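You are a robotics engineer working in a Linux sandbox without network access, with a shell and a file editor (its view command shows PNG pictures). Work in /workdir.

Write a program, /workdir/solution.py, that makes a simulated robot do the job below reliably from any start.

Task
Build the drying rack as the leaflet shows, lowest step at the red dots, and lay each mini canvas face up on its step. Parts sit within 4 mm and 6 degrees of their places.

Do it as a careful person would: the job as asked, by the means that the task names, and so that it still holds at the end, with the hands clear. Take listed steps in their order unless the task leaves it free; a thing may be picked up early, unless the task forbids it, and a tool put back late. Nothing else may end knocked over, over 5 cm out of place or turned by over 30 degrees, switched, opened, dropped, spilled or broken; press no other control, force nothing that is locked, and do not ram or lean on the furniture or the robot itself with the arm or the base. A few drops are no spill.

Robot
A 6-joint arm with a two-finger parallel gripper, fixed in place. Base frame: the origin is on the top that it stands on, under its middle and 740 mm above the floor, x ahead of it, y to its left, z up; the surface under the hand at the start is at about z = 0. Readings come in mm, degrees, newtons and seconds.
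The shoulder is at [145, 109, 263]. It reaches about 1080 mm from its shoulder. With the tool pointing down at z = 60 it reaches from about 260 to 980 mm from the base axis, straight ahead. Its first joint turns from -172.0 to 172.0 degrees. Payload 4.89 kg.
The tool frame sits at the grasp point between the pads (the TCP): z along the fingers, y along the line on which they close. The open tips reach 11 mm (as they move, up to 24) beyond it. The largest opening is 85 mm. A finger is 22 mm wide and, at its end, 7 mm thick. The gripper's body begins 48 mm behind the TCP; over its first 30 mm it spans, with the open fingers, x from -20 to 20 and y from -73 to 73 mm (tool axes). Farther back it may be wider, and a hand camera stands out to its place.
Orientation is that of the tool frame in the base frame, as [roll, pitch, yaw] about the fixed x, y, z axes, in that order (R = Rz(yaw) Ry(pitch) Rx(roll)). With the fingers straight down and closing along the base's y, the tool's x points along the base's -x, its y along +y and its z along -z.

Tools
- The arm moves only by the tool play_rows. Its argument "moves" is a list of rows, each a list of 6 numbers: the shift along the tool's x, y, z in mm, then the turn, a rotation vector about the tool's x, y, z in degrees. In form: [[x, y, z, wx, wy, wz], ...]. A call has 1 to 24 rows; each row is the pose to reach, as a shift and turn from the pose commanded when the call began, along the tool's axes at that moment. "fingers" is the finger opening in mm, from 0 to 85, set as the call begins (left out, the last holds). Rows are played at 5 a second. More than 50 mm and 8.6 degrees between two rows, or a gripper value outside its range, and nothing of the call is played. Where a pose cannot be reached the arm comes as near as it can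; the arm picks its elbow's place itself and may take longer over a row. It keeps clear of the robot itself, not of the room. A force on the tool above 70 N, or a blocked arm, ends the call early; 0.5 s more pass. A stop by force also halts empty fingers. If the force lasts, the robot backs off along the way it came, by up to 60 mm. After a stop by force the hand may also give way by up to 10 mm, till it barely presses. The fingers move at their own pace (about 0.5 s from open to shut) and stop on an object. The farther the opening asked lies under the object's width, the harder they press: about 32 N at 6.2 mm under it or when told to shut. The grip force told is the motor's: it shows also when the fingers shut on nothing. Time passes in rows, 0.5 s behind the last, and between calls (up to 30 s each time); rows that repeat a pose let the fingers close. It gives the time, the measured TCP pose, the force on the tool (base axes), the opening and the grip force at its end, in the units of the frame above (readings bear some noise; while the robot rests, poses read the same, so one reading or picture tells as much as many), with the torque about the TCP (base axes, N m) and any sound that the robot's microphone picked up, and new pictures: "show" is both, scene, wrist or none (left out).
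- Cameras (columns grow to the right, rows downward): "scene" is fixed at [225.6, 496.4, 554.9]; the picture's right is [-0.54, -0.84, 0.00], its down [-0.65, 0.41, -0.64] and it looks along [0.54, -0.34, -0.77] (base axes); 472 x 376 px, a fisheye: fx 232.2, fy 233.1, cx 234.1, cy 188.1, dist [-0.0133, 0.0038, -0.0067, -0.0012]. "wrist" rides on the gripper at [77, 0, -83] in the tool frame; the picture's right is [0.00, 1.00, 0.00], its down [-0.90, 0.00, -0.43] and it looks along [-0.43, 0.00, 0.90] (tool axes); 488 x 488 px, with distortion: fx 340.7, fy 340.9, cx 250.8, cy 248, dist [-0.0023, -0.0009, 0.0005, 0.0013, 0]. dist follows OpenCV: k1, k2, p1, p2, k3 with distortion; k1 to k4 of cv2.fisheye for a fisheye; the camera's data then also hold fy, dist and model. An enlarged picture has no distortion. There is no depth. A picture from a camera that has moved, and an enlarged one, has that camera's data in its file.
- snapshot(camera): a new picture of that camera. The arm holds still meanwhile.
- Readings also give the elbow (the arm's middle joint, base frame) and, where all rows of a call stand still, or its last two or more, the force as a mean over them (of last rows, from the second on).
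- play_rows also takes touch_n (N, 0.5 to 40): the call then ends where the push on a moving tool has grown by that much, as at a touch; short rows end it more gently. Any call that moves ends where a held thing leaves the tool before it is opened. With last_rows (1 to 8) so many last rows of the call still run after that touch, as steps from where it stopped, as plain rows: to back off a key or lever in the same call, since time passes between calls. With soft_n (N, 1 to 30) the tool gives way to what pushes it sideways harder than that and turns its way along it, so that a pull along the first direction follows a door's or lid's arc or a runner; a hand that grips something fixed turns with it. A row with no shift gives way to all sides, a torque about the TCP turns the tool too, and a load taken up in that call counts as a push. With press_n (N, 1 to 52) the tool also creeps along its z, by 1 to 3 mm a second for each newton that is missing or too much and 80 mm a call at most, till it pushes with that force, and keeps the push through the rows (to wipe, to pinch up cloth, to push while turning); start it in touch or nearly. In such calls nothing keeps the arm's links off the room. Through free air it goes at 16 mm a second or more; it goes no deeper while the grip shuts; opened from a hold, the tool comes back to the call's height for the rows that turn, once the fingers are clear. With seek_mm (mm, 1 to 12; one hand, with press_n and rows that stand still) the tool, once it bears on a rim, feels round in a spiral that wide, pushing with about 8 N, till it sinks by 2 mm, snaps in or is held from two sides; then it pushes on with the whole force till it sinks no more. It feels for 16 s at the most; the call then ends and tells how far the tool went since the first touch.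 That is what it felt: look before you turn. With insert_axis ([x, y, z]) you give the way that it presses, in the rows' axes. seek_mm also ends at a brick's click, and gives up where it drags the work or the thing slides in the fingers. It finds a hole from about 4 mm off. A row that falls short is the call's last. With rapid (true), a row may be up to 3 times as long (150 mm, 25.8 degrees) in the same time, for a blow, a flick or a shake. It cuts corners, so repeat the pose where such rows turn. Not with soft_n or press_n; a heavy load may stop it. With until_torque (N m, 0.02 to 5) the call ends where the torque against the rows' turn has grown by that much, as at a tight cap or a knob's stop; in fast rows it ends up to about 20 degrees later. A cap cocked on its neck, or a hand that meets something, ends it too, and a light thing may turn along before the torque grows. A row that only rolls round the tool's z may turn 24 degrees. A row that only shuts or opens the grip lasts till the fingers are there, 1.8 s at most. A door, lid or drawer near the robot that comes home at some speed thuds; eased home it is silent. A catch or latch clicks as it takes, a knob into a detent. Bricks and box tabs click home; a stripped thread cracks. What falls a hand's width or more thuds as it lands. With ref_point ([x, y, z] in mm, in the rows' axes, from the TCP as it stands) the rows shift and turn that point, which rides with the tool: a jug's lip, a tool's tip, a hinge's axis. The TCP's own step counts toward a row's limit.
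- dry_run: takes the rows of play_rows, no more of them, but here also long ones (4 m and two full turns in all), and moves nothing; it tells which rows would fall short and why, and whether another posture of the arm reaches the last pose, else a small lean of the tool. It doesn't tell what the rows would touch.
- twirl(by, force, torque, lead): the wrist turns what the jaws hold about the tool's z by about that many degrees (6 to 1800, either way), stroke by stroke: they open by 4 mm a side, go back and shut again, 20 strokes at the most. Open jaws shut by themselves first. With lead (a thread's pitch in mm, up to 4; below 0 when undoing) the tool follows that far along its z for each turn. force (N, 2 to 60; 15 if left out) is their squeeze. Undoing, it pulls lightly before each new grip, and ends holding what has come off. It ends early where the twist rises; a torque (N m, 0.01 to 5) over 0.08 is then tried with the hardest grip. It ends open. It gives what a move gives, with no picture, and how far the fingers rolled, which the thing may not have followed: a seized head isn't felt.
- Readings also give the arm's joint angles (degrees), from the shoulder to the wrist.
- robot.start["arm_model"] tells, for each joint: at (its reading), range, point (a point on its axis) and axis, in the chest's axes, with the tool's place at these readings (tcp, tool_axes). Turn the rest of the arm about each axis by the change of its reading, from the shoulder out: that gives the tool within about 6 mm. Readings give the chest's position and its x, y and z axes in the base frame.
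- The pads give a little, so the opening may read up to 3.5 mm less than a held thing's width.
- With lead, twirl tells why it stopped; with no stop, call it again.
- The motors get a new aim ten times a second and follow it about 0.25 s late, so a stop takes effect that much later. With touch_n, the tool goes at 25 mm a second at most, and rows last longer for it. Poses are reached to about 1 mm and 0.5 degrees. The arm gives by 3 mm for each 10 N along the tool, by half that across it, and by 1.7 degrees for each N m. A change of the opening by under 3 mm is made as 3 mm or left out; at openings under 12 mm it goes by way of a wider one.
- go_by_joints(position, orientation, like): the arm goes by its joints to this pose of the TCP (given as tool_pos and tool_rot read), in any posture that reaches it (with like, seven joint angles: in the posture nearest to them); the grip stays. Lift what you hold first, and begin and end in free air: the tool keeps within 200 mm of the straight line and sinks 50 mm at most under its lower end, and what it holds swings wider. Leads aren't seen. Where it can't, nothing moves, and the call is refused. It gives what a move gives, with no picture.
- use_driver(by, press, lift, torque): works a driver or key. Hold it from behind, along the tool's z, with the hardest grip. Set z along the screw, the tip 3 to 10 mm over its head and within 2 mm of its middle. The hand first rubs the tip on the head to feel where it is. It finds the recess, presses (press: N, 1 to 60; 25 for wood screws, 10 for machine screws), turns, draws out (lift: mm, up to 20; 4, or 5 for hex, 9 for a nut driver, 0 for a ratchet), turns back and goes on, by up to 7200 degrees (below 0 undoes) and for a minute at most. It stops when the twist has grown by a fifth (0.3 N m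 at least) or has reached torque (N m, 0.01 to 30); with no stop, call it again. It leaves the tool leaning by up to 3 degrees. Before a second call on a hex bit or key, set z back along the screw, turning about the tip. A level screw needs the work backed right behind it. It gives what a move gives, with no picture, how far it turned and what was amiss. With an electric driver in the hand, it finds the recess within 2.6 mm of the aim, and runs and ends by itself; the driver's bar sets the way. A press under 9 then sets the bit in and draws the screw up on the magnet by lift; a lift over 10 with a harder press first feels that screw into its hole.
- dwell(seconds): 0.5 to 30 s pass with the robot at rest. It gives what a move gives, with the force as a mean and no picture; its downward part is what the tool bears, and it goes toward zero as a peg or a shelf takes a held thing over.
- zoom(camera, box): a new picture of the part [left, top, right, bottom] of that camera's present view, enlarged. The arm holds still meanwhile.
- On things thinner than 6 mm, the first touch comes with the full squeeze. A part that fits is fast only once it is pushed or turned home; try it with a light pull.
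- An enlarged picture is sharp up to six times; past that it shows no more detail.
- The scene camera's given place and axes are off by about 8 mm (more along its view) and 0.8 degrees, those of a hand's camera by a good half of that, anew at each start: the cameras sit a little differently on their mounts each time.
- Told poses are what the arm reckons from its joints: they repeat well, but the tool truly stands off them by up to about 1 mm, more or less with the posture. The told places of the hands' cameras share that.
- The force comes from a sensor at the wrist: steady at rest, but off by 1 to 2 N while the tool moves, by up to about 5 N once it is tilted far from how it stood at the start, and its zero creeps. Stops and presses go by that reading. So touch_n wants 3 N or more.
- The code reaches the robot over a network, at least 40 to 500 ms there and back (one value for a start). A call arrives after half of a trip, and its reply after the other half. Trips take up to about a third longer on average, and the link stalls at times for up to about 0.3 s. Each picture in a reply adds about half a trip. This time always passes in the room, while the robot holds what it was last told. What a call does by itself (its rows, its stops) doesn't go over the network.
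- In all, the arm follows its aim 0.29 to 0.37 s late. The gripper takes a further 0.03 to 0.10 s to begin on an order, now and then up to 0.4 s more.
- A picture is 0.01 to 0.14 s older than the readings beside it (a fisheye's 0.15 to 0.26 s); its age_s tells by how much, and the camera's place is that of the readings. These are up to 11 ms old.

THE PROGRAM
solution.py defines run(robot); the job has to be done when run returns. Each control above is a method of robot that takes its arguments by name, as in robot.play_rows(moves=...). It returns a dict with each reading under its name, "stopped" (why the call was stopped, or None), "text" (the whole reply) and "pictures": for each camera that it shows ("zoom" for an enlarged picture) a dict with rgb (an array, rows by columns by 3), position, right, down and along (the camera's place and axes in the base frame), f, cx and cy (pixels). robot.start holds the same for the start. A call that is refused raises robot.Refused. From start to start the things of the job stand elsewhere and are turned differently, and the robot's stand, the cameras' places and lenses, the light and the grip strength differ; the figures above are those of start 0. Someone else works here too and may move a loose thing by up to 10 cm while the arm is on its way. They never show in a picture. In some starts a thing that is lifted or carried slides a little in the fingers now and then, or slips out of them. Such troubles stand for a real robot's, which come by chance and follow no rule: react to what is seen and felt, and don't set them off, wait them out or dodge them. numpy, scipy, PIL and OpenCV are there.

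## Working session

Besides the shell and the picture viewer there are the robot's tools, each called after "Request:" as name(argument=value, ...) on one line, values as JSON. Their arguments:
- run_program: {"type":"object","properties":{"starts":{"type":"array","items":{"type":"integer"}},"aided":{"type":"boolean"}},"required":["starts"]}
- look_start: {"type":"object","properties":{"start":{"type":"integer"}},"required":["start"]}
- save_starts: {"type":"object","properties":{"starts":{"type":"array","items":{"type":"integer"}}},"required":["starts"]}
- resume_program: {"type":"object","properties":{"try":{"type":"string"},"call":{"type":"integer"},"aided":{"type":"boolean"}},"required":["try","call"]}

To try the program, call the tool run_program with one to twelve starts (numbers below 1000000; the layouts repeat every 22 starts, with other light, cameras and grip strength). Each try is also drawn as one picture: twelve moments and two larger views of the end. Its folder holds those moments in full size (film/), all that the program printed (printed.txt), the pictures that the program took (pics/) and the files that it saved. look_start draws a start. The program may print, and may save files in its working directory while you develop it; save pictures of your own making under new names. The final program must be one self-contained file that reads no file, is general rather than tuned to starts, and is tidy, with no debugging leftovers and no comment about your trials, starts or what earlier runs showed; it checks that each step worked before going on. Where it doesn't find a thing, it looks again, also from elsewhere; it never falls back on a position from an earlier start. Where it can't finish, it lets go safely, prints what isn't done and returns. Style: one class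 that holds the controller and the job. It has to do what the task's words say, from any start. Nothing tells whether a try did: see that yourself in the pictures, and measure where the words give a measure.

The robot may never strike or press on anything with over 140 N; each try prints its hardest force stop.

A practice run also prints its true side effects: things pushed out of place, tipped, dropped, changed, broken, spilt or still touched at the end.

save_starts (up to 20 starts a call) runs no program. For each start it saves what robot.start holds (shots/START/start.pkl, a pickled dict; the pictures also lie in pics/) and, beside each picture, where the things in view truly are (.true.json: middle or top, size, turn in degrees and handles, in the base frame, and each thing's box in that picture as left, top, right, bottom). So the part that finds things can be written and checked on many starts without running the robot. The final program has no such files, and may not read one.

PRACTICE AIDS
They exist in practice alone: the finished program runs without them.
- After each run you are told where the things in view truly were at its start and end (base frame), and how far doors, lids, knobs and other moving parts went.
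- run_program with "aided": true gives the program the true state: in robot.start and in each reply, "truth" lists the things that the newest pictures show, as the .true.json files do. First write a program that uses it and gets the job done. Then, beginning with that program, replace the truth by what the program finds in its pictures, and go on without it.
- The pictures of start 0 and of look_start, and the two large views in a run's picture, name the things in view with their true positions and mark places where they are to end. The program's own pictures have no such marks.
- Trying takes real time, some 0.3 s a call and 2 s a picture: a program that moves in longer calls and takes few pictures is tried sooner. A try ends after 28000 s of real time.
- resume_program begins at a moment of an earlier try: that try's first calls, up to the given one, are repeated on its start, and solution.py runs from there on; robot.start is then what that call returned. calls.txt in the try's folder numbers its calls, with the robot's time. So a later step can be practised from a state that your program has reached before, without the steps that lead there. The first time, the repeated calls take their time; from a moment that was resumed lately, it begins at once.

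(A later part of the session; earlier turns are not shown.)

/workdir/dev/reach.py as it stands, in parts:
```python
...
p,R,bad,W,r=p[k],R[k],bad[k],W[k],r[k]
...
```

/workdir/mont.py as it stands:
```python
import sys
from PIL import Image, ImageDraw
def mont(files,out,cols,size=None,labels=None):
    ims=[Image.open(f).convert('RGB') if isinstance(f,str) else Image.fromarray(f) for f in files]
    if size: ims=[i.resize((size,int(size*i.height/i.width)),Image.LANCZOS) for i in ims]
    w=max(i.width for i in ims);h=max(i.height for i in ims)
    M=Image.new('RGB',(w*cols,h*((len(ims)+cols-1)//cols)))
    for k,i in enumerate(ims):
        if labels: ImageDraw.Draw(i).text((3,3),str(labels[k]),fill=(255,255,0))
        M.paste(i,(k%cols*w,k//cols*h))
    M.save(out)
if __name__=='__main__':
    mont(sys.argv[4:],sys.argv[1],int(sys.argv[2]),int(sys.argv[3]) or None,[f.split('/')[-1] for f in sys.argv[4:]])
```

```bash
cd /workdir
cat > dev/aided1.py <<'E'
import itertools, pickle
import numpy as np
from scipy.spatial.transform import Rotation as Rot

DOWN = np.diag([-1., 1., -1., 1.])
def shift(x=0., y=0., z=0.):
    t = np.eye(4); t[:3, 3] = x, y, z; return t
def turn(axis, deg):
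    t = np.eye(4); t[:3, :3] = Rot.from_euler(axis, deg, degrees=True).as_matrix(); return t
inv = np.linalg.inv
norm = np.linalg.norm
def gap_to(p, a, b):
    t = np.clip((p - a) @ (b - a) / ((b - a) @ (b - a) + 1e-9), 0, 1); return norm(p - a - t * (b - a))
def tip(gap): return 24 - 57 + np.sqrt(57 ** 2 - (gap / 2 - 5.5) ** 2)
def angle(a, b): return np.degrees(Rot.from_matrix(a[:3, :3].T @ b[:3, :3]).magnitude())
def blend(a, b, s):
    t = a.copy(); t[:3, 3] += s * (b - a)[:3, 3]
    t[:3, :3] = a[:3, :3] @ Rot.from_rotvec(s * Rot.from_matrix(a[:3, :3].T @ b[:3, :3]).as_rotvec()).as_matrix(); return t
O = np.array([60., 0, 263])
def posture(T):
    R, p = T[:3, :3], T[:3, 3]
    W = p - 242 * R[:, 2] - O; r = np.hypot(*W[:2])
    if r < 140: return -200, 0
    j1 = np.arctan2(W[1], W[0]) - np.arcsin(134 / r)
    e = np.array([np.cos(j1), np.sin(j1), 0]); n = np.array([-e[1], e[0], 0])
    a = np.cross(R[:, 2], n); a /= norm(a); w1 = W - 100 * a
    d = np.clip(np.hypot(w1 @ e, w1[2]), 40, 816)
    j2 = np.arctan2(w1 @ e, w1[2]) - np.arccos((425 ** 2 + d * d - 392 ** 2) / (2 * 425 * d))
    j6 = np.degrees(np.arctan2(R[:, 1] @ a, -R[:, 0] @ a))
    sh = O + 138 * n; top = sh + 425 * (np.sin(j2) * e + [0, 0, np.cos(j2)]); el = top - 131 * n
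    arm = lambda v: min(gap_to(p + R @ v, *s) for s in ((sh, top), (O, sh), (O, O - [0, 0, 163])))
    box = lambda v: norm(np.maximum(np.abs(p + R @ v - [10, -35, 0]) - [140, 166, 100], 0))
    q = np.array([-70., -157])
    m = [gap_to(q, sh[:2], top[:2]) - 85, gap_to(q, el[:2], top[:2]) - 85, gap_to(w1 + O, sh, top) - 138, 800 - d,
         arm([77, 0, -95]) - 111, arm([0, 40, -60]) - 120, arm([0, -40, -60]) - 120, arm([0, 0, -150]) - 155, arm([0, 0, -240]) - 155,
         box([0, 0, 0]) - 35, box([77, 0, -95]) - 45, box([0, 0, -90]) - 60, 5 * (175 - abs(j6))]
    return min(m), j6
def polar(T):
    p = T[:3, 3] - O * [1, 1, 0]; az = np.degrees(np.arctan2(p[1], p[0]))
    R = (turn('z', -az) @ T)[:3, :3]; v = np.cross([0, 0, -1], R[:, 2]); s = norm(v)
    tilt = v / max(s, 1e-9) * np.degrees(np.arctan2(s, -R[2, 2]))
    S = DOWN[:3, :3] @ Rot.from_rotvec(-tilt, degrees=True).as_matrix() @ R
    spin = np.degrees(np.arctan2(S[1, 0], S[0, 0])); spin += 360 * round((posture(T)[1] - spin) / 360)
    return np.array([az, np.hypot(*p[:2]), p[2], tilt[0], tilt[1], spin])
def unpolar(q):
    t = shift(q[1], 0, q[2]); t[:3, :3] = Rot.from_rotvec([q[3], q[4], 0], degrees=True).as_matrix()
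    return shift(O[0], O[1]) @ turn('z', q[0]) @ t @ DOWN @ turn('z', q[5])
def sweep(a, b, step=36., ang=6.):
    qa, qb = polar(a), polar(b); d = qb - qa
    n = max(np.hypot(np.radians(d[0]) * max(qa[1], qb[1]), norm(d[1:3])) / step, (abs(d[0] - d[5]) + norm(d[3:5])) / ang)
    return [unpolar(qa + s * d) for s in eased(n)]
def eased(n):
    n = int(np.ceil(n)) + 2; w = np.minimum(np.minimum(np.arange(1, n + 1), np.arange(n, 0, -1)), 2.5); return np.cumsum(w) / w.sum()
def line(a, b, step=36., ang=6.):
    return [blend(a, b, s) for s in eased(max(norm((b - a)[:3, 3]) / step, angle(a, b) / ang))]

class Job:
    def __init__(s, robot):
        s.robot = robot; s.note(robot.start); s.aim = s.tool.copy(); s.log = []
    def note(s, r):
        s.r = r; s.tool = shift(*r['tool_pos']); s.tool[:3, :3] = Rot.from_euler('xyz', r['tool_rot'], degrees=True).as_matrix()
    def rows(s, poses):
        d = [inv(s.aim) @ t for t in poses]
        return [np.r_[t[:3, 3], Rot.from_matrix(t[:3, :3]).as_rotvec(degrees=True)].tolist() for t in d]
    def play(s, poses, **k):
        for i in range(0, len(poses), 22):
            c = poses[i:i + 22]
            s.note(s.robot.play_rows(moves=s.rows(c), **k)); s.aim = c[-1]
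            if s.r['stopped']:
                s.aim = s.tool.copy()
                if 'touch_n' not in k: print('STOP', s.r['text'][:400])
                return False
        if norm((s.aim - s.tool)[:3, 3]) > 3: print('short', s.r['text'][:300]); s.aim = s.tool.copy()
        return True
    def move(s, T, step=36, **k): return s.play(line(s.aim, T, step) + [T], **k)
    def transit(s, T, z=260):
        best = None
        for rmin in (0, 300, 360, 420):
            g = []
            for X in (s.aim, T):
                q = polar(X); q[1] = max(q[1], rmin); q[2] = max(q[2], z); g.append(unpolar(q))
            path = line(s.aim, g[0]) + sweep(*g) + line(g[1], T) + [T]
            m = min(min(posture(p)[0] for p in path), 25) - rmin / 100
            if best is None or m > best[0]: best = m, path
        if best[0] < 5: print('tight path', best[0])
        return s.play(best[1])
    def fingers(s, g): s.play([s.aim] * 3, fingers=g)
    def truth(s, name=None):
        out = []
        for t in s.r['truth']:
            if name in t['name']:
                c, y = t['centre'], t['yaw']
                if 'rail' in name: T = shift(*c) @ turn('z', y)
                elif 'canvas' in name: T = shift(*c) @ turn('z', y + 180)
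                else: T = shift(c[0], c[1], t['foot_top_z'][0]) @ turn('z', y + 90)
                out.append((T, t))
        return out
    def watch(s, tag):
        now = [(t['name'], t['centre'], t['yaw'], t['tilt']) for t in s.r['truth']]
        s.log.append((tag, s.r['time'], s.r['tool_pos'], s.r['tool_rot'], s.r['finger_gap'], s.r['ft_force'], s.r['stopped'], now))
    def carry(s, name, start, goal, grasps, width, opening, lift):
        best = None
        for cost, G, roll in grasps:
            pick, place = start @ G, goal @ turn('x', roll) @ G
            m = min(posture(t)[0] for t in (pick, shift(z=lift) @ pick, place, shift(z=lift) @ place))
            c = cost + 3 * max(0, 28 - m)
            if best is None or c < best[0]: best = c, m, pick, place, G, roll
        c, m, pick, place, G, roll = best
        s.log.append(('plan', name, m, G, roll, start, goal))
        s.transit(shift(z=max(lift, 70)) @ pick); s.fingers(opening)
        s.note(s.robot.snapshot(camera='wrist')); s.watch(name + ' over')
        near = min(s.truth(name), key=lambda t: norm((t[0] - start)[:3, 3]))[0]
        if norm((near - start)[:3, 3]) > 4:
            print(name, 'MOVED', np.round((near - start)[:3, 3])); return s.carry(name, near, goal, grasps, width, opening, lift)
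        s.move(shift(z=8) @ pick, 20); s.move(pick, 2, touch_n=5); s.watch(name + ' down')
        s.fingers(max(0, width - 7)); s.watch(name + ' grip')
        s.note(s.robot.snapshot(camera='wrist'))
        s.move(shift(z=lift) @ pick, 12); s.watch(name + ' lifted')
        s.transit(shift(z=lift) @ place); s.watch(name + ' carried')
        s.note(s.robot.snapshot(camera='wrist'))
        if s.r['finger_gap'] < width - 5:
            print(name, 'LOST'); s.note(s.robot.snapshot(camera='scene')); return
        s.move(shift(z=20) @ place, 12); s.watch(name + ' hover')
        s.move(shift(z=-3) @ place, 1.5, touch_n=5); s.watch(name + ' touch')
        dz = (s.tool - place)[2, 3]
        s.fingers(opening if width < 40 else width + 8); s.move(s.aim @ shift(z=-45), 12); s.watch(name + ' left')
        s.note(s.robot.snapshot(camera='wrist')); s.watch(name + ' end')
        near, t = min(s.truth(name), key=lambda t: norm((t[0] - goal)[:3, 3]))
        print(name, round(m), roll, 'dz', round(dz, 1), np.round((inv(goal) @ near)[:3, 3]), t['tilt'])
    def look(s, az, r=420, z=420):
        s.transit(unpolar([az, r, z, 0, 10, 0]), 330); s.note(s.robot.snapshot(camera='wrist'))
    def run(s):
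        s.move(shift(z=max(0, 330 - s.aim[2, 3])) @ s.aim)
        seen = {}
        for az in (-75, -25, 25, 75):
            s.look(az); s.watch('look')
            for n in ('oak base', 'drip tray', 'stepped side', 'wooden rail', 'green mini canvas', 'magenta mini canvas', 'violet mini canvas'):
                if len(s.truth(n)) >= len(seen.get(n, [])): seen[n] = [t[0] for t in s.truth(n)]
        rack = seen['oak base'][0]
        grip = lambda x, z, lean, flip, w: shift(x, 0, z) @ turn('y', lean) @ DOWN @ turn('z', flip) @ shift(z=-tip(w))
        tray = seen['drip tray'][0]
        if tray[:3, 0] @ rack[:3, 0] < 0: tray = tray @ turn('z', 180)
        s.carry('drip tray', tray, rack @ shift(z=29), [(abs(l) + f / 20, grip(-10 * np.tan(np.radians(l)), 9, l, f, 20), 0) for l in (0, 10, 15, 20, 25, 30) for f in (0, 180)], 20, 45, 50)
        for T, v in zip(sorted(seen['stepped side'], key=lambda T: (inv(rack) @ T)[1, 3]), (-88, 88)):
            s.carry('stepped side', T, rack @ shift(0, v, 14), [(abs(l) + f / 20, grip(6 - l * .6, 69, l, f, 9), 0) for l in (0, 5, 10, 15) for f in (0, 180)], 9, 24, 50)
        for T, (u, z) in zip(seen['wooden rail'], ((-88, 78), (-56, 78), (-16, 108), (16, 108), (56, 138), (88, 138))):
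            goal = rack @ shift(u, 0, z) @ turn('z', 90)
            g = [(abs(r) + abs(l), grip(-12 if f == 0 else 12, -4.5, l, f, 12), r) for r in (0, 10, 20, 25, 30, 35) for f in (0, 180) for l in (0,)]
            s.carry('wooden rail', T, goal, g, 12, 26, 35)
        for n, u, z in (('green', -72, 92.5), ('magenta', 0, 122.5), ('violet', 72, 152.5)):
            n += ' mini canvas'
            g = [(abs(l) + abs(e) / 3 + 30 * (abs(l) > 15 and (l > 0) == (f > 0)), grip(e, -6.5 + 11 * abs(np.sin(np.radians(l))), l, f, 51), 0) for l in (0, 15, -15, 30, -30, 40, -40) for f in (0, 180) for e in (0, 30 * np.sign(l))]
            s.carry(n, seen[n][0], rack @ shift(u, 0, z) @ turn('z', 90), g, 51, 66, 35)
        s.move(shift(z=60) @ s.aim); s.note(s.robot.snapshot(camera='wrist')); s.watch('end')
def run(robot):
    j = Job(robot)
    try: j.run()
    finally: pickle.dump(j.log, open('log.pkl', 'wb'))
E
cp dev/aided1.py solution.py
```

```text
(no output)
```

Request:
run_program(starts=[0], aided=true)

```text
start 0: the program crashed; ended at 9 s after 4 calls; force stops 0; side effects: none; picture: runs/006_start0/film.png
truly, at the start (base frame, mm): drip tray middle [315.0, -144.0, 15.0], turned -88.0 degrees; stepped side middle [327.0, 279.0, 72.0], turned -106.0 degrees; stepped side middle [315.0, 236.0, 72.0], turned -106.0 degrees; wooden rail middle [235.0, 480.0, 14.0], turned -104.0 degrees; wooden rail middle [270.0, 472.0, 14.0], turned -104.0 degrees; wooden rail middle [305.0, 463.0, 14.0], turned -104.0 degrees; wooden rail middle [340.0, 454.0, 14.0], turned -104.0 degrees; wooden rail middle [375.0, 445.0, 14.0], turned -104.0 degrees; wooden rail middle [410.0, 437.0, 14.0], turned -104.0 degrees; green mini canvas middle [357.0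, -340.0, 9.0], turned -122.0 degrees; magenta mini canvas middle [546.0, -328.0, 9.0], turned -19.0 degrees; violet mini canvas middle [236.0, -345.0, 9.0], turned -96.0 degrees; leaflet middle [563.0, -11.0, 133.0], turned -86.0 degrees; oak base middle [310.0, 67.0, 18.0], turned -90.0 degrees
truly, at the end (base frame, mm): drip tray middle [315.0, -144.0, 15.0], turned -88.0 degrees; stepped side middle [327.0, 279.0, 72.0], turned -106.0 degrees; stepped side middle [315.0, 236.0, 72.0], turned -106.0 degrees; wooden rail middle [235.0, 480.0, 14.0], turned -104.0 degrees; wooden rail middle [270.0, 472.0, 14.0], turned -104.0 degrees; wooden rail middle [305.0, 463.0, 14.0], turned -104.0 degrees; wooden rail middle [340.0, 454.0, 14.0], turned -104.0 degrees; wooden rail middle [375.0, 445.0, 14.0], turned -104.0 degrees; wooden rail middle [410.0, 437.0, 14.0], turned -104.0 degrees; green mini canvas middle [357.0, -340.0, 9.0], turned -122.0 degrees; magenta mini canvas middle [546.0, -328.0, 9.0], turned -19.0 degrees; violet mini canvas middle [236.0, -345.0, 9.0], turned -96.0 degrees
Traceback (most recent call last):
  File "solution.py", line 157, in run
    try: j.run()
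         ~~~~~^^
  File "solution.py", line 136, in run
    s.look(az); s.watch('look')
    ~~~~~~^^^^
  File "solution.py", line 131, in look
    s.transit(unpolar([az, r, z, 0, 10, 0]), 330); s.note(s.robot.snapshot(camera='wrist'))
                                                   ~~~~~~^^^^^^^^^^^^^^^^^^^^^^^^^^^^^^^^^^
  File "solution.py", line 61, in note
    s.r = r; s.tool = shift(*r['tool_pos']); s.tool[:3, :3] = Rot.from_euler('xyz', r['tool_rot'], degrees=True).as_matrix()
                             ~^^^^^^^^^^^^
KeyError: 'tool_pos'
```

```bash
cd /workdir; python3 - <<'E'
s=open('dev/aided1.py').read()
s=s.replace("s.r = r; s.tool","s.r = r = {**getattr(s, 'r', {}), **r}; s.tool")
open('dev/aided1.py','w').write(s)
E
cp dev/aided1.py solution.py
```

```text
(no output)
```

Request:
run_program(starts=[0], aided=true)

```text
start 0: the program ran to its end; ended at 528 s after 221 calls; force stops 0; side effects: none; picture: runs/007_start0/film.png
truly, at the start (base frame, mm): drip tray middle [315.0, -144.0, 15.0], turned -88.0 degrees; stepped side middle [327.0, 279.0, 72.0], turned -106.0 degrees; stepped side middle [315.0, 236.0, 72.0], turned -106.0 degrees; wooden rail middle [235.0, 480.0, 14.0], turned -104.0 degrees; wooden rail middle [270.0, 472.0, 14.0], turned -104.0 degrees; wooden rail middle [305.0, 463.0, 14.0], turned -104.0 degrees; wooden rail middle [340.0, 454.0, 14.0], turned -104.0 degrees; wooden rail middle [375.0, 445.0, 14.0], turned -104.0 degrees; wooden rail middle [410.0, 437.0, 14.0], turned -104.0 degrees; green mini canvas middle [357.0, -340.0, 9.0], turned -122.0 degrees; magenta mini canvas middle [546.0, -328.0, 9.0], turned -19.0 degrees; violet mini canvas middle [236.0, -345.0, 9.0], turned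 -96.0 degrees; leaflet middle [563.0, -11.0, 133.0], turned -86.0 degrees; oak base middle [310.0, 67.0, 18.0], turned -90.0 degrees
truly, at the end (base frame, mm): drip tray middle [310.0, 67.0, 44.0], turned -90.0 degrees; stepped side middle [310.0, 155.0, 77.0], turned -90.0 degrees; stepped side middle [310.0, -21.0, 77.0], turned -90.0 degrees; wooden rail middle [222.0, 67.0, 77.0], turned 90.0 degrees; wooden rail middle [254.0, 67.0, 77.0], turned 90.0 degrees; wooden rail middle [294.0, 68.0, 107.0], turned 90.0 degrees; wooden rail middle [326.0, 68.0, 107.0], turned 90.0 degrees; wooden rail middle [366.0, 67.0, 137.0], turned 90.0 degrees; wooden rail middle [398.0, 67.0, 137.0], turned 90.0 degrees; green mini canvas middle [365.0, -262.0, 9.0], turned -118.0 degrees; magenta mini canvas middle [310.0, 68.0, 121.0], turned -90.0 degrees; violet mini canvas middle [383.0, 67.0, 151.0], turned -90.0 degrees; oak base middle [310.0, 67.0, 18.0], turned -90.0 degrees; leaflet middle [565.0, -4.0, 133.0], turned -85.0 degrees; side stand middle [321.0, 258.0, 13.0], turned -106.0 degrees
drip tray 28 0 dz -0.2 [0. 0. 0.] 0
stepped side 39 0 dz -1.4 [ 0.  0. -1.] 0
stepped side 35 0 dz -1.5 [ 0.  0. -1.] 0
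wooden rail 32 25 dz -0.9 [ 0.  0. -1.] 23
wooden rail 34 20 dz -0.4 [ 0.  0. -1.] 23
wooden rail 40 10 dz -0.0 [ 1.  0. -1.] 9
short time: 277.1
tool_pos: [334.7, 442.9, 105.4]
tool_rot: [-179.9, 0.4, -103.6]
ft_force: [0.2, -0.6, -0.2]
torque: [0.1, 0.04, 0.0]
finger_gap: 25.6
grip_force: 0.1
joint angles: [43.2, 22.3, 0.0, 119.8, 142.5, 89.8, -33.1]
elbow: [173.0, 115.8, 656.0]
joints allow a turn about the tool's z of: [200.0,
wooden rail 26 0 dz -0.8 [ 1.  0. -1.] 0
wooden rail 69 0 dz -0.8 [ 0.  0. -1.] 0
wooden rail 93 0 dz -1.0 [ 0.  0. -1.] 0
short time: 412.8
tool_pos: [363.8, -329.4, 36.6]
tool_rot: [179.5, -40.3, -121.7]
ft_force: [-2.9, -0.5, 11.9]
torque: [0.31, 0.06, 0.18]
finger_gap: 67.2
grip_force: 2.6
joint angles: [-44.9, 39.2, 0.0, 133.9, 183.4, 129.2, -106.7]
elbow: [254.9, -184.9, 591.9]
joints allow a turn about the tool's z of:
green mini canvas LOST
magenta mini canvas 33 0 dz 0.8 [ 1.  0. -2.] 0
short time: 495.3
tool_pos: [236.4, -344.5, 88.8]
tool_rot: [-179.9, 0.4, -95.8]
ft_force: [0.4, 0.0, -0.8]
torque: [0.03, 0.06, -0.02]
finger_gap: 58.8
grip_force: 0.0
joint angles: [-83.2, 11.4, 0.0, 141.2, 152.3, 89.8, -167.4]
elbow: [77.1, -83.1, 680.0]
joints allow a turn about the tool's z of: [340.
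violet mini canvas 39 0 dz -0.9 [ 0. -1. -2.] 0
```

```bash
cd /workdir; cat > dev/showlog.py <<'E'
import pickle,sys,numpy as np
L=pickle.load(open(sys.argv[1]+'/log.pkl','rb'))
for l in L:
    if l[0]=='plan' or not any(k in l[0] for k in sys.argv[2].split(',')): continue
    tag,t,p,r,g,f,st,now=l
    n=tag.rsplit(' ',1)[0];c=[x for x in now if x[0]==n]
    c=min(c,key=lambda x:np.linalg.norm(np.array(x[1])-p))[1:] if c else ''
    print(tag[-14:],round(t),p,g,f,(st or '')[:25],c)
E
python3 dev/showlog.py runs/007_start0 "green,grip,lifted" | sed 's/\.0\b//g' | cut -c1-150; ls runs/007_start0/pics/*.png | wc -l; grep -A6 "joints allow" runs/007_start0/printed.txt | head -2;  python3 -c "
import glob
from mont import *
f=sorted(glob.glob('runs/007_start0/pics/*.png'))
print([x.split('/')[-1][:5] for x in f])
mont([f[i] for i in (7,8,11,12,17,19,20,21,43,44,48,49)],'/tmp/a.png',4,400,[f[i][-13:] for i in (7,8,11,12,17,19,20,21,43,44,48,49)])"
```

```text
drip tray grip 43 [317.6, -144.2, 32.5] 22 [-0.2, -0.1, 0.6]  ([315, -144, 15], -88, 0)
ip tray lifted 46 [317.4, -144, 82.2] 22 [-0.5, -0.7, -1.2]  ([315, -144, 65], -88, 0)
pped side grip 78 [319.4, 234.7, 100.1] 9.2 [-0.1, -0.6, 0.1]  ([315, 236, 72], -106, 0)
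ed side lifted 81 [320.1, 235, 150.2] 8.8 [0.8, -0.1, -0.7]  ([315, 237, 122], -106, 0)
pped side grip 114 [332.6, 277, 101.1] 8.8 [0, 0.5, 0.2]  ([327, 279, 72], -106, 0)
ed side lifted 118 [332, 277, 151] 8.8 [0.6, 0.7, -1.2]  ([326, 279, 122], -106, 0)
oden rail grip 150 [232, 468.6, 33.4] 11.6 [-0.1, -0.5, -0.1]  ([235, 481, 14], -104, 0)
en rail lifted 153 [232, 468.4, 68.6] 11.6 [0.3, 0.2, -0.8]  ([235, 481, 49], -104, 0)
oden rail grip 194 [273.1, 483.4, 33.9] 11.6 [-0.3, 0.2, -0.6]  ([270, 472, 14], -104, 0)
en rail lifted 197 [272.9, 483.7, 68.5] 11.6 [0.4, 0.6, -1.3]  ([270, 472, 49], -104, 0)
oden rail grip 243 [308.4, 475.2, 34.6] 11.6 [0.1, -0.6, 0]  ([305, 463, 14], -104, 0)
en rail lifted 245 [308.4, 475.1, 69.1] 11.6 [0.3, 0.1, -0.9]  ([305, 463, 49], -104, 0)
oden rail grip 286 [336.8, 442.5, 33.5] 11.6 [-0.4, 0.2, 0.6]  ([340, 454, 14], -104, 0)
en rail lifted 289 [337.1, 442.2, 68.4] 11.6 [1, -0.5, -1.2]  ([340, 454, 49], -104, 0)
oden rail grip 327 [377.7, 456.3, 33.6] 11.6 [0.2, 0.6, 0.2]  ([375, 445, 14], -104, 0)
en rail lifted 329 [377.9, 456.7, 68.3] 11.6 [0.4, 0.6, -0.6]  ([375, 446, 49], -104, 0)
oden rail grip 374 [412.5, 448.3, 33.4] 11.6 [0.3, 0.2, -0.4]  ([409, 437, 14], -104, 0)
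en rail lifted 377 [412.6, 448.5, 68.3] 11.6 [0.1, -0.5, -1]  ([409, 437, 49], -104, 0)
ni canvas over 410 [363.4, -329.2, 95] 66.4 [-2.3, -0.6, 1]  ([357, -340, 9], -122, 0)
ni canvas down 414 [364.2, -329.5, 36.8] 66.8 [-3.3, 0.4, 4.4] stopped in row 3: the for ([358, -254, 8], -122, 0)
ni canvas grip 416 [364.5, -329.7, 39.5] 44.9 [-3, -0.9, 12.9]  ([366, -263, 8], -117, 0)
 canvas lifted 418 [363.3, -328.9, 59.3] 43.9 [-2.4, -0.6, 1.6]  ([365, -262, 9], -118, 0)
canvas carried 427 [237.4, 80.8, 141.3] 43.9 [-1.9, 0.5, -0.3]  ([365, -262, 9], -118, 0)
ni canvas grip 456 [540.5, -326.6, 25.9] 50.8 [0.7, 0.2, -0.6]  ([546, -328, 9], -19, 0)
 canvas lifted 459 [540.5, -326.7, 60.9] 50.8 [0.8, 0.5, -2]  ([546, -328, 43], -19, 0)
ni canvas grip 504 [236.6, -344.7, 22.9] 51.2 [-0.2, -0.3, 1.8]  ([237, -345, 9], -96, 0)
 canvas lifted 506 [235.9, -344.8, 57.8] 51.2 [0.4, -0.4, -0.9]  ([236, -345, 44], -96, 0)
55
joints allow a turn about the tool's z of: [200.0,
wooden rail 26 0 dz -0.8 [ 1.  0. -1.] 0
['000_s', '000_w', '005_w', '008_w', '011_w', '014_w', '020_w', '025_w', '031_w', '037_w', '041_w', '046_w', '051_w', '057_w', '062_w', '067_w', '071_w', '078_w', '083_w', '088_w', '094_w', '100_w', '106_w', '110_w', '117_w', '123_w', '129_w', '133_w', '139_w', '145_w', '150_w', '154_w', '159_w', '165_w', '169_w', '173_w', '179_w', '185_w', '190_w', '195_w', '201_w', '206_w', '211_w', '215_w', '219_w', '220_s', '226_w', '231_w', '238_w', '243_w', '247_w', '252_w', '256_w', '261_w', '263_w']
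```

View /tmp/a.png

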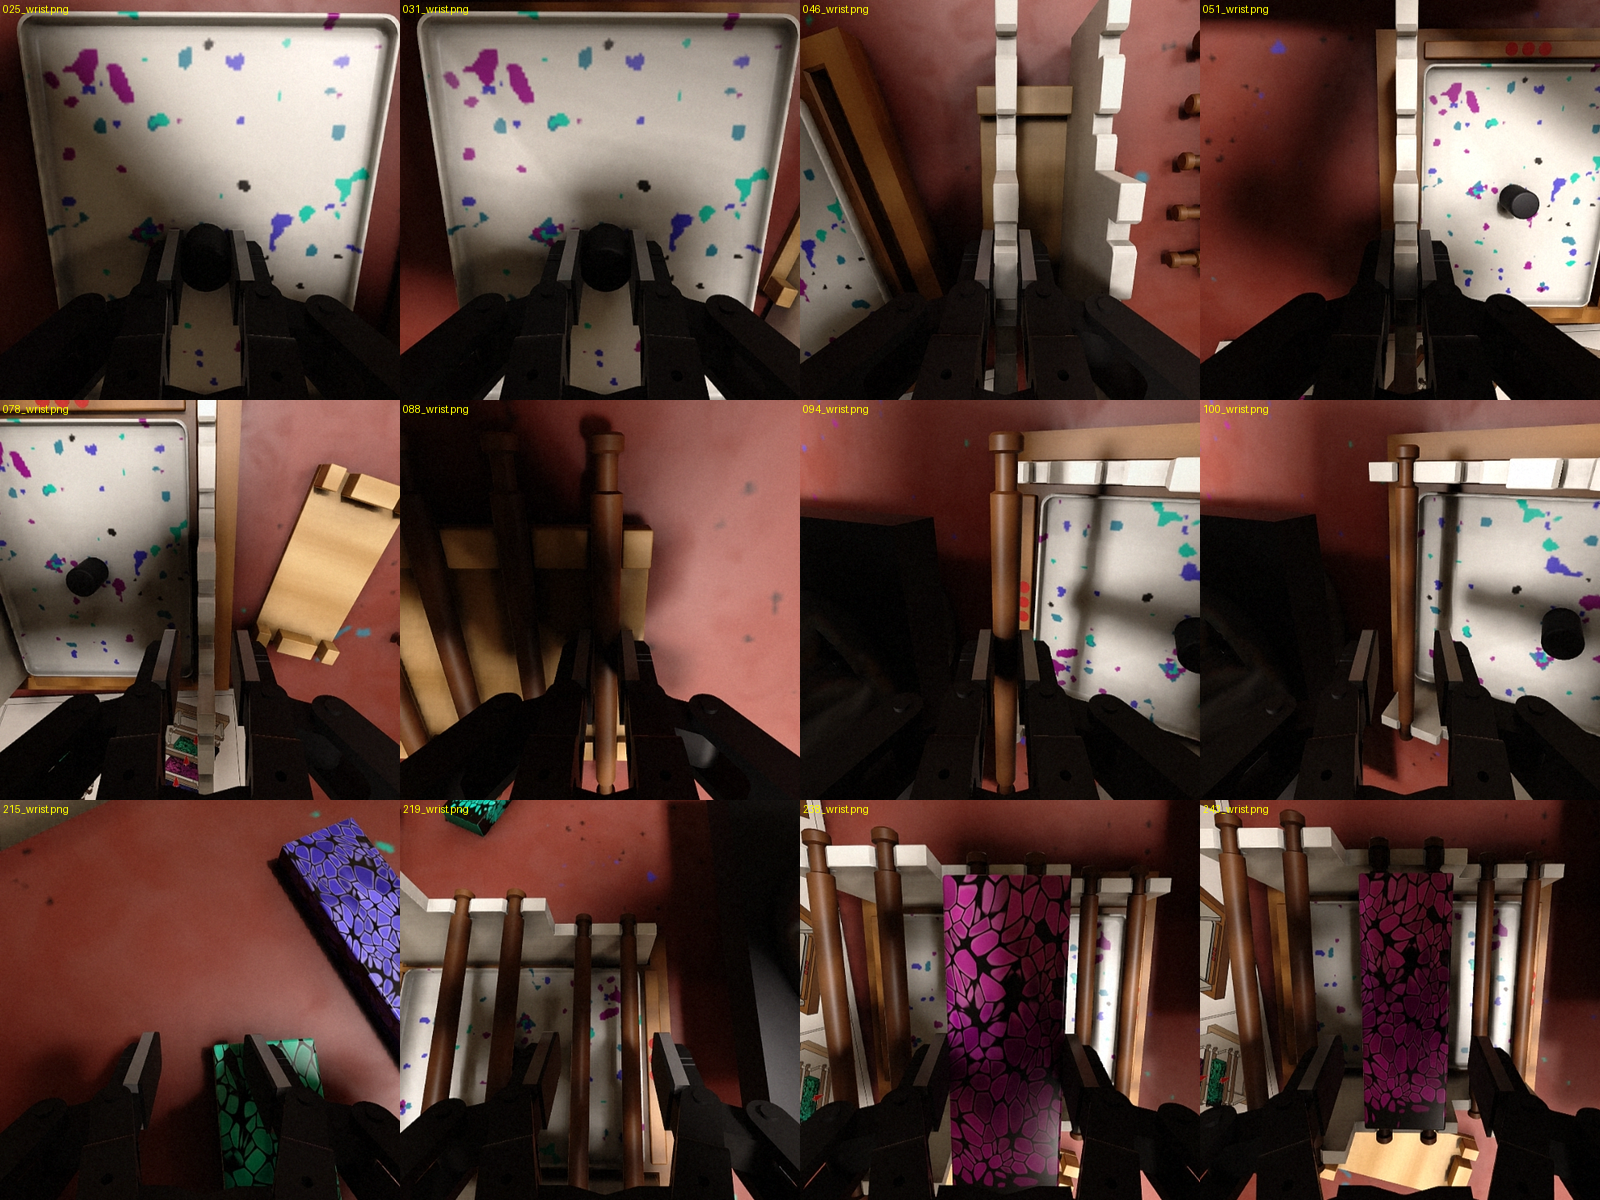

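```bash
cd /workdir
python3 - <<'E'
s=open('dev/aided1.py').read()
s=s.replace("s.aim = c[-1]\n","s.aim = c[-1]; s.watch('play')\n")
s=s.replace("if norm((s.aim - s.tool)[:3, 3]) > 3: print('short', s.r['text'][:300]); s.aim = s.tool.copy()","""if norm((s.aim - s.tool)[:3, 3]) > 1.5: s.note(s.robot.play_rows(moves=[[0] * 6] * 2))
        if norm((s.aim - s.tool)[:3, 3]) > 3: s.log.append(('plan', 'short', s.r['text'])); s.aim = s.tool.copy()""")
s=s.replace("print('STOP', s.r['text'][:400])","print('STOP', s.r['stopped'][:100]); s.log.append(('plan', 'stop', s.r['text']))")
s=s.replace("s.move(shift(z=8) @ pick, 20); s.move(pick, 2, touch_n=5)","s.move(shift(z=50) @ pick, 20); s.move(shift(z=30) @ pick, 20); s.move(shift(z=8) @ pick, 4, touch_n=5); s.move(pick, 2, touch_n=5)")
s=s.replace("s.transit(shift(z=max(lift, 70)) @ pick); s.fingers","s.transit(shift(z=150) @ pick); s.move(shift(z=110) @ pick); s.move(shift(z=75) @ pick); s.fingers")
s=s.replace("        s.note(s.robot.snapshot(camera='wrist'))\n        s.move(shift(z=lift) @ pick, 12)","        s.move(shift(z=lift) @ pick, 12)")
s=s.replace("s.note(s.robot.snapshot(camera='wrist')); s.watch(name + ' end')","s.watch(name + ' end')")
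s=s.replace("print(name, round(m), roll, 'dz'","if norm((inv(goal) @ near)[:3, 3]) > 2: print(name, round(m), roll, 'dz'")
s=s.replace("shift(0, v, 14)","shift(0, v, 13)").replace("((-88, 78), (-56, 78), (-16, 108), (16, 108), (56, 138), (88, 138))","((-88, 77), (-56, 77), (-16, 107), (16, 107), (56, 137), (88, 137))").replace("92.5","91.5").replace("122.5","121.5").replace("152.5","151.5")
s=s.replace("(0, 15, -15, 30, -30, 40, -40)","(0, 15, -15, 25, -25, 32, -32, 40, -40)").replace("28 - m","18 - m")
open('dev/aided1.py','w').write(s)
E
cp dev/aided1.py solution.py
cat > dev/events.py <<'E'
import pickle,sys,numpy as np
from scipy.spatial.transform import Rotation as Rot
for d in sys.argv[1:]:
    L=[l for l in pickle.load(open(d+'/log.pkl','rb')) if l[0]!='plan'];print('==',d,round(L[-1][1]))
    prev=None
    for l in L:
        tag,t,p,r,g,f,st,now=l;R=Rot.from_euler('xyz',r,degrees=True)
        if prev and t>prev[1]:
            R0=Rot.from_euler('xyz',prev[3],degrees=True)
            for n,c,y,tl in now:
                c=np.array(c);old=[x for x in prev[7] if x[0]==n]
                if len(old)<sum(x[0]==n for x in now): continue
                o=min(old,key=lambda x:np.linalg.norm(c-x[1]))
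                if np.linalg.norm(c-o[1])<2.5 and abs(y-o[2])<3: continue
                rel=R.inv().apply(c-p);o2=min(old,key=lambda x:np.linalg.norm(rel-R0.inv().apply(np.array(x[1])-prev[2])));rel0=R0.inv().apply(np.array(o2[1])-prev[2])
                if np.linalg.norm(rel-rel0)<2.2: continue
                print(' t%d-%d'%(prev[1],t),n[:12],o2[1:],'->',(c.tolist(),y,tl),'inhand',np.round(rel0),np.round(rel),'tcp',np.round(p),'gap',prev[4],g,(st or '')[:40])
        prev=l
E
```

```text
(no output)
```

Request:
run_program(starts=[1,2,3,4,5,6], aided=true)

```text
start 1: the program crashed; ended at 399 s after 188 calls; force stops 0; side effects: none; picture: runs/008_start1/film.png
truly, at the start (base frame, mm): drip tray middle [284.0, -355.0, 15.0], turned -101.0 degrees; stepped side middle [352.0, 75.0, 72.0], turned -97.0 degrees; stepped side middle [347.0, 30.0, 72.0], turned -97.0 degrees; wooden rail middle [254.0, 231.0, 14.0], turned -69.0 degrees; wooden rail middle [288.0, 244.0, 14.0], turned -69.0 degrees; wooden rail middle [321.0, 257.0, 14.0], turned -69.0 degrees; wooden rail middle [355.0, 270.0, 14.0], turned -69.0 degrees; wooden rail middle [388.0, 283.0, 14.0], turned -69.0 degrees; wooden rail middle [422.0, 296.0, 14.0], turned -69.0 degrees; green mini canvas middle [382.0, -583.0, 9.0], turned -75.0 degrees; magenta mini canvas middle [531.0, -543.0, 9.0], turned -53.0 degrees; violet mini canvas middle [209.0, -552.0, 9.0], turned -127.0 degrees; leaflet middle [579.0, -214.0, 133.0], turned -90.0 degrees; oak base middle [310.0, -133.0, 18.0], turned -90.0 degrees
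truly, at the end (base frame, mm): 
Traceback (most recent call last):
  File "solution.py", line 157, in run
    try: j.run()
         ~~~~~^^
  File "solution.py", line 149, in run
    s.carry('wooden rail', T, goal, g, 12, 26, 35)
    ~~~~~~~^^^^^^^^^^^^^^^^^^^^^^^^^^^^^^^^^^^^^^^
  File "solution.py", line 113, in carry
    near = min(s.truth(name), key=lambda t: norm((t[0] - start)[:3, 3]))[0]
           ~~~^^^^^^^^^^^^^^^^^^^^^^^^^^^^^^^^^^^^^^^^^^^^^^^^^^^^^^^^^^
ValueError: min() iterable argument is empty

start 2: the program ran to its end; ended at 629 s after 295 calls; force stops 0; side effects: none; picture: runs/008_start2/film.png
truly, at the start (base frame, mm): drip tray middle [490.0, 1.0, 15.0], turned -42.0 degrees; stepped side middle [209.0, 300.0, 72.0], turned -51.0 degrees; stepped side middle [237.0, 265.0, 72.0], turned -51.0 degrees; wooden rail middle [8.0, 410.0, 14.0], turned -61.0 degrees; wooden rail middle [39.0, 427.0, 14.0], turned -61.0 degrees; wooden rail middle [71.0, 444.0, 14.0], turned -61.0 degrees; wooden rail middle [103.0, 462.0, 14.0], turned -61.0 degrees; wooden rail middle [134.0, 479.0, 14.0], turned -61.0 degrees; wooden rail middle [166.0, 496.0, 14.0], turned -61.0 degrees; green mini canvas middle [696.0, -157.0, 9.0], turned 162.0 degrees; magenta mini canvas middle [767.0, 45.0, 9.0], turned -12.0 degrees; violet mini canvas middle [406.0, -219.0, 9.0], turned -161.0 degrees; rail cradle middle [87.0, 453.0, 7.0], turned 29.0 degrees; side stand middle [223.0, 283.0, 13.0], turned -51.0 degrees; leaflet middle [549.0, 276.0, 133.0], turned -45.0 degrees
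truly, at the end (base frame, mm): drip tray middle [445.0, -29.0, 15.0], turned -42.0 degrees; stepped side middle [251.0, 188.0, 77.0], turned -45.0 degrees; stepped side middle [375.0, 63.0, 77.0], turned -45.0 degrees; wooden rail middle [251.0, 63.0, 77.0], turned 135.0 degrees; wooden rail middle [274.0, 86.0, 77.0], turned 135.0 degrees; wooden rail middle [301.0, 114.0, 107.0], turned 135.0 degrees; wooden rail middle [324.0, 137.0, 107.0], turned 135.0 degrees; wooden rail middle [353.0, 165.0, 137.0], turned 135.0 degrees; wooden rail middle [376.0, 188.0, 137.0], turned 135.0 degrees; green mini canvas middle [264.0, 73.0, 91.0], turned -46.0 degrees; magenta mini canvas middle [314.0, 126.0, 121.0], turned -45.0 degrees; violet mini canvas middle [364.0, 176.0, 151.0], turned -45.0 degrees; oak base middle [313.0, 125.0, 18.0], turned -45.0 degrees; leaflet middle [549.0, 276.0, 133.0], turned -45.0 degrees; side stand middle [223.0, 283.0, 13.0], turned -51.0 degrees
drip tray LOST
tight path -7.310638345234537
tight path 3.2409388950263405
wooden rail 26 20 dz 8.0 [ 3. -0.  6.] 18
green mini canvas 22 0 dz 8.2 [-2. -1. -0.] 0

start 3: the program ran to its end; ended at 573 s after 268 calls; force stops 0; side effects: none; picture: runs/008_start3/film.png
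truly, at the start (base frame, mm): drip tray middle [230.0, -359.0, 15.0], turned -98.0 degrees; stepped side middle [302.0, 84.0, 72.0], turned -86.0 degrees; stepped side middle [306.0, 39.0, 72.0], turned -86.0 degrees; wooden rail middle [181.0, 329.0, 14.0], turned -126.0 degrees; wooden rail middle [211.0, 308.0, 14.0], turned -126.0 degrees; wooden rail middle [240.0, 287.0, 14.0], turned -126.0 degrees; wooden rail middle [269.0, 266.0, 14.0], turned -126.0 degrees; wooden rail middle [298.0, 245.0, 14.0], turned -126.0 degrees; wooden rail middle [327.0, 224.0, 14.0], turned -126.0 degrees; green mini canvas middle [365.0, -560.0, 9.0], turned -94.0 degrees; magenta mini canvas middle [575.0, -435.0, 9.0], turned -56.0 degrees; violet mini canvas middle [131.0, -555.0, 9.0], turned -111.0 degrees; leaflet middle [573.0, -95.0, 133.0], turned -87.0 degrees; oak base middle [310.0, -133.0, 18.0], turned -90.0 degrees; side stand middle [304.0, 61.0, 13.0], turned -86.0 degrees
truly, at the end (base frame, mm): drip tray middle [309.0, -133.0, 44.0], turned -90.0 degrees; stepped side middle [310.0, -45.0, 77.0], turned -90.0 degrees; stepped side middle [310.0, -221.0, 77.0], turned -90.0 degrees; wooden rail middle [222.0, -132.0, 77.0], turned 90.0 degrees; wooden rail middle [253.0, -133.0, 77.0], turned 90.0 degrees; wooden rail middle [293.0, -134.0, 107.0], turned 90.0 degrees; wooden rail middle [326.0, -133.0, 107.0], turned 90.0 degrees; wooden rail middle [365.0, -133.0, 137.0], turned 90.0 degrees; wooden rail middle [398.0, -134.0, 137.0], turned 90.0 degrees; green mini canvas middle [238.0, -133.0, 91.0], turned -90.0 degrees; magenta mini canvas middle [309.0, -134.0, 121.0], turned -90.0 degrees; violet mini canvas middle [382.0, -133.0, 151.0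], turned -90.0 degrees; oak base middle [310.0, -133.0, 18.0], turned -90.0 degrees; leaflet middle [573.0, -95.0, 133.0], turned -87.0 degrees; side stand middle [304.0, 61.0, 13.0], turned -86.0 degrees

start 4: the program ran to its end; ended at 637 s after 275 calls; force stops 0; side effects: none; picture: runs/008_start4/film.png
truly, at the start (base frame, mm): drip tray middle [339.0, -154.0, 15.0], turned -91.0 degrees; stepped side middle [328.0, 276.0, 72.0], turned -101.0 degrees; stepped side middle [319.0, 232.0, 72.0], turned -101.0 degrees; wooden rail middle [196.0, 490.0, 14.0], turned -111.0 degrees; wooden rail middle [230.0, 477.0, 14.0], turned -111.0 degrees; wooden rail middle [263.0, 464.0, 14.0], turned -111.0 degrees; wooden rail middle [297.0, 452.0, 14.0], turned -111.0 degrees; wooden rail middle [331.0, 439.0, 14.0], turned -111.0 degrees; wooden rail middle [364.0, 426.0, 14.0], turned -111.0 degrees; green mini canvas middle [333.0, -298.0, 9.0], turned -170.0 degrees; magenta mini canvas middle [585.0, -345.0, 9.0], turned -84.0 degrees; violet mini canvas middle [128.0, -355.0, 9.0], turned 160.0 degrees; leaflet middle [574.0, 6.0, 133.0], turned -91.0 degrees; oak base middle [310.0, 67.0, 18.0], turned -90.0 degrees
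truly, at the end (base frame, mm): drip tray middle [288.0, -158.0, 15.0], turned -90.0 degrees; stepped side middle [311.0, 155.0, 77.0], turned -90.0 degrees; stepped side middle [311.0, -21.0, 77.0], turned -90.0 degrees; wooden rail middle [223.0, 68.0, 77.0], turned 90.0 degrees; wooden rail middle [255.0, 67.0, 77.0], turned 90.0 degrees; wooden rail middle [294.0, 67.0, 107.0], turned 90.0 degrees; wooden rail middle [326.0, 68.0, 107.0], turned 90.0 degrees; wooden rail middle [367.0, 68.0, 137.0], turned 90.0 degrees; wooden rail middle [398.0, 66.0, 137.0], turned 90.0 degrees; green mini canvas middle [239.0, 65.0, 91.0], turned -91.0 degrees; magenta mini canvas middle [311.0, 66.0, 121.0], turned -90.0 degrees; violet mini canvas middle [383.0, 67.0, 151.0], turned -90.0 degrees; oak base middle [310.0, 67.0, 18.0], turned -90.0 degrees; leaflet middle [584.0, -2.0, 133.0], turned -88.0 degrees; side stand middle [324.0, 254.0, 13.0], turned -101.0 degrees
drip tray LOST
green mini canvas 29 0 dz 1.9 [-2. -1. -0.] 0

start 5: the program ran to its end; ended at 630 s after 286 calls; force stops 0; side effects: none; picture: runs/008_start5/film.png
truly, at the start (base frame, mm): drip tray middle [517.0, -116.0, 15.0], turned -44.0 degrees; stepped side middle [251.0, 235.0, 72.0], turned -44.0 degrees; stepped side middle [284.0, 204.0, 72.0], turned -44.0 degrees; wooden rail middle [106.0, 345.0, 14.0], turned -48.0 degrees; wooden rail middle [133.0, 369.0, 14.0], turned -48.0 degrees; wooden rail middle [160.0, 393.0, 14.0], turned -48.0 degrees; wooden rail middle [186.0, 417.0, 14.0], turned -48.0 degrees; wooden rail middle [213.0, 442.0, 14.0], turned -48.0 degrees; wooden rail middle [240.0, 466.0, 14.0], turned -48.0 degrees; green mini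 canvas middle [737.0, -237.0, 9.0], turned 127.0 degrees; magenta mini canvas middle [810.0, -135.0, 9.0], turned -45.0 degrees; violet mini canvas middle [583.0, -311.0, 9.0], turned -97.0 degrees; oak base middle [384.0, 55.0, 18.0], turned -45.0 degrees; leaflet middle [621.0, 181.0, 133.0], turned -50.0 degrees
truly, at the end (base frame, mm): drip tray middle [384.0, 55.0, 44.0], turned -45.0 degrees; stepped side middle [322.0, 117.0, 77.0], turned -45.0 degrees; stepped side middle [446.0, -8.0, 77.0], turned -45.0 degrees; wooden rail middle [321.0, -7.0, 77.0], turned 135.0 degrees; wooden rail middle [345.0, 15.0, 77.0], turned 135.0 degrees; wooden rail middle [373.0, 44.0, 107.0], turned 135.0 degrees; wooden rail middle [396.0, 66.0, 107.0], turned 135.0 degrees; wooden rail middle [424.0, 95.0, 137.0], turned 135.0 degrees; wooden rail middle [446.0, 117.0, 137.0], turned 135.0 degrees; green mini canvas middle [332.0, 5.0, 91.0], turned -45.0 degrees; magenta mini canvas middle [384.0, 55.0, 121.0], turned -45.0 degrees; violet mini canvas middle [436.0, 106.0, 151.0], turned -45.0 degrees; oak base middle [384.0, 55.0, 18.0], turned -45.0 degrees; leaflet middle [621.0, 181.0, 133.0], turned -50.0 degrees; side stand middle [268.0, 219.0, 13.0], turned -44.0 degrees

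start 6: the program ran to its end; ended at 589 s after 282 calls; force stops 0; side effects: none; picture: runs/008_start6/film.png
truly, at the start (base frame, mm): drip tray middle [268.0, -362.0, 15.0], turned -90.0 degrees; stepped side middle [307.0, 73.0, 72.0], turned -83.0 degrees; stepped side middle [312.0, 29.0, 72.0], turned -83.0 degrees; wooden rail middle [273.0, 291.0, 14.0], turned -97.0 degrees; wooden rail middle [309.0, 286.0, 14.0], turned -97.0 degrees; wooden rail middle [344.0, 281.0, 14.0], turned -97.0 degrees; wooden rail middle [380.0, 277.0, 14.0], turned -97.0 degrees; wooden rail middle [416.0, 272.0, 14.0], turned -97.0 degrees; wooden rail middle [451.0, 267.0, 14.0], turned -97.0 degrees; green mini canvas middle [289.0, -552.0, 9.0], turned -94.0 degrees; magenta mini canvas middle [448.0, -569.0, 9.0], turned 172.0 degrees; violet mini canvas middle [206.0, -592.0, 9.0], turned 82.0 degrees; leaflet middle [564.0, -261.0, 133.0], turned -86.0 degrees; oak base middle [310.0, -133.0, 18.0], turned -90.0 degrees
truly, at the end (base frame, mm): drip tray middle [310.0, -133.0, 44.0], turned -90.0 degrees; stepped side middle [310.0, -45.0, 77.0], turned -90.0 degrees; stepped side middle [310.0, -221.0, 77.0], turned -90.0 degrees; wooden rail middle [222.0, -132.0, 77.0], turned 90.0 degrees; wooden rail middle [254.0, -133.0, 77.0], turned 90.0 degrees; wooden rail middle [294.0, -133.0, 107.0], turned 90.0 degrees; wooden rail middle [326.0, -132.0, 107.0], turned 90.0 degrees; wooden rail middle [366.0, -132.0, 137.0], turned 90.0 degrees; wooden rail middle [398.0, -134.0, 137.0], turned 90.0 degrees; green mini canvas middle [237.0, -132.0, 91.0], turned -90.0 degrees; magenta mini canvas middle [310.0, -133.0, 121.0],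 turned -90.0 degrees; violet mini canvas middle [382.0, -132.0, 151.0], turned -90.0 degrees; oak base middle [310.0, -133.0, 18.0], turned -90.0 degrees; leaflet middle [564.0, -261.0, 133.0], turned -86.0 degrees; side stand middle [309.0, 51.0, 13.0], turned -83.0 degrees
```

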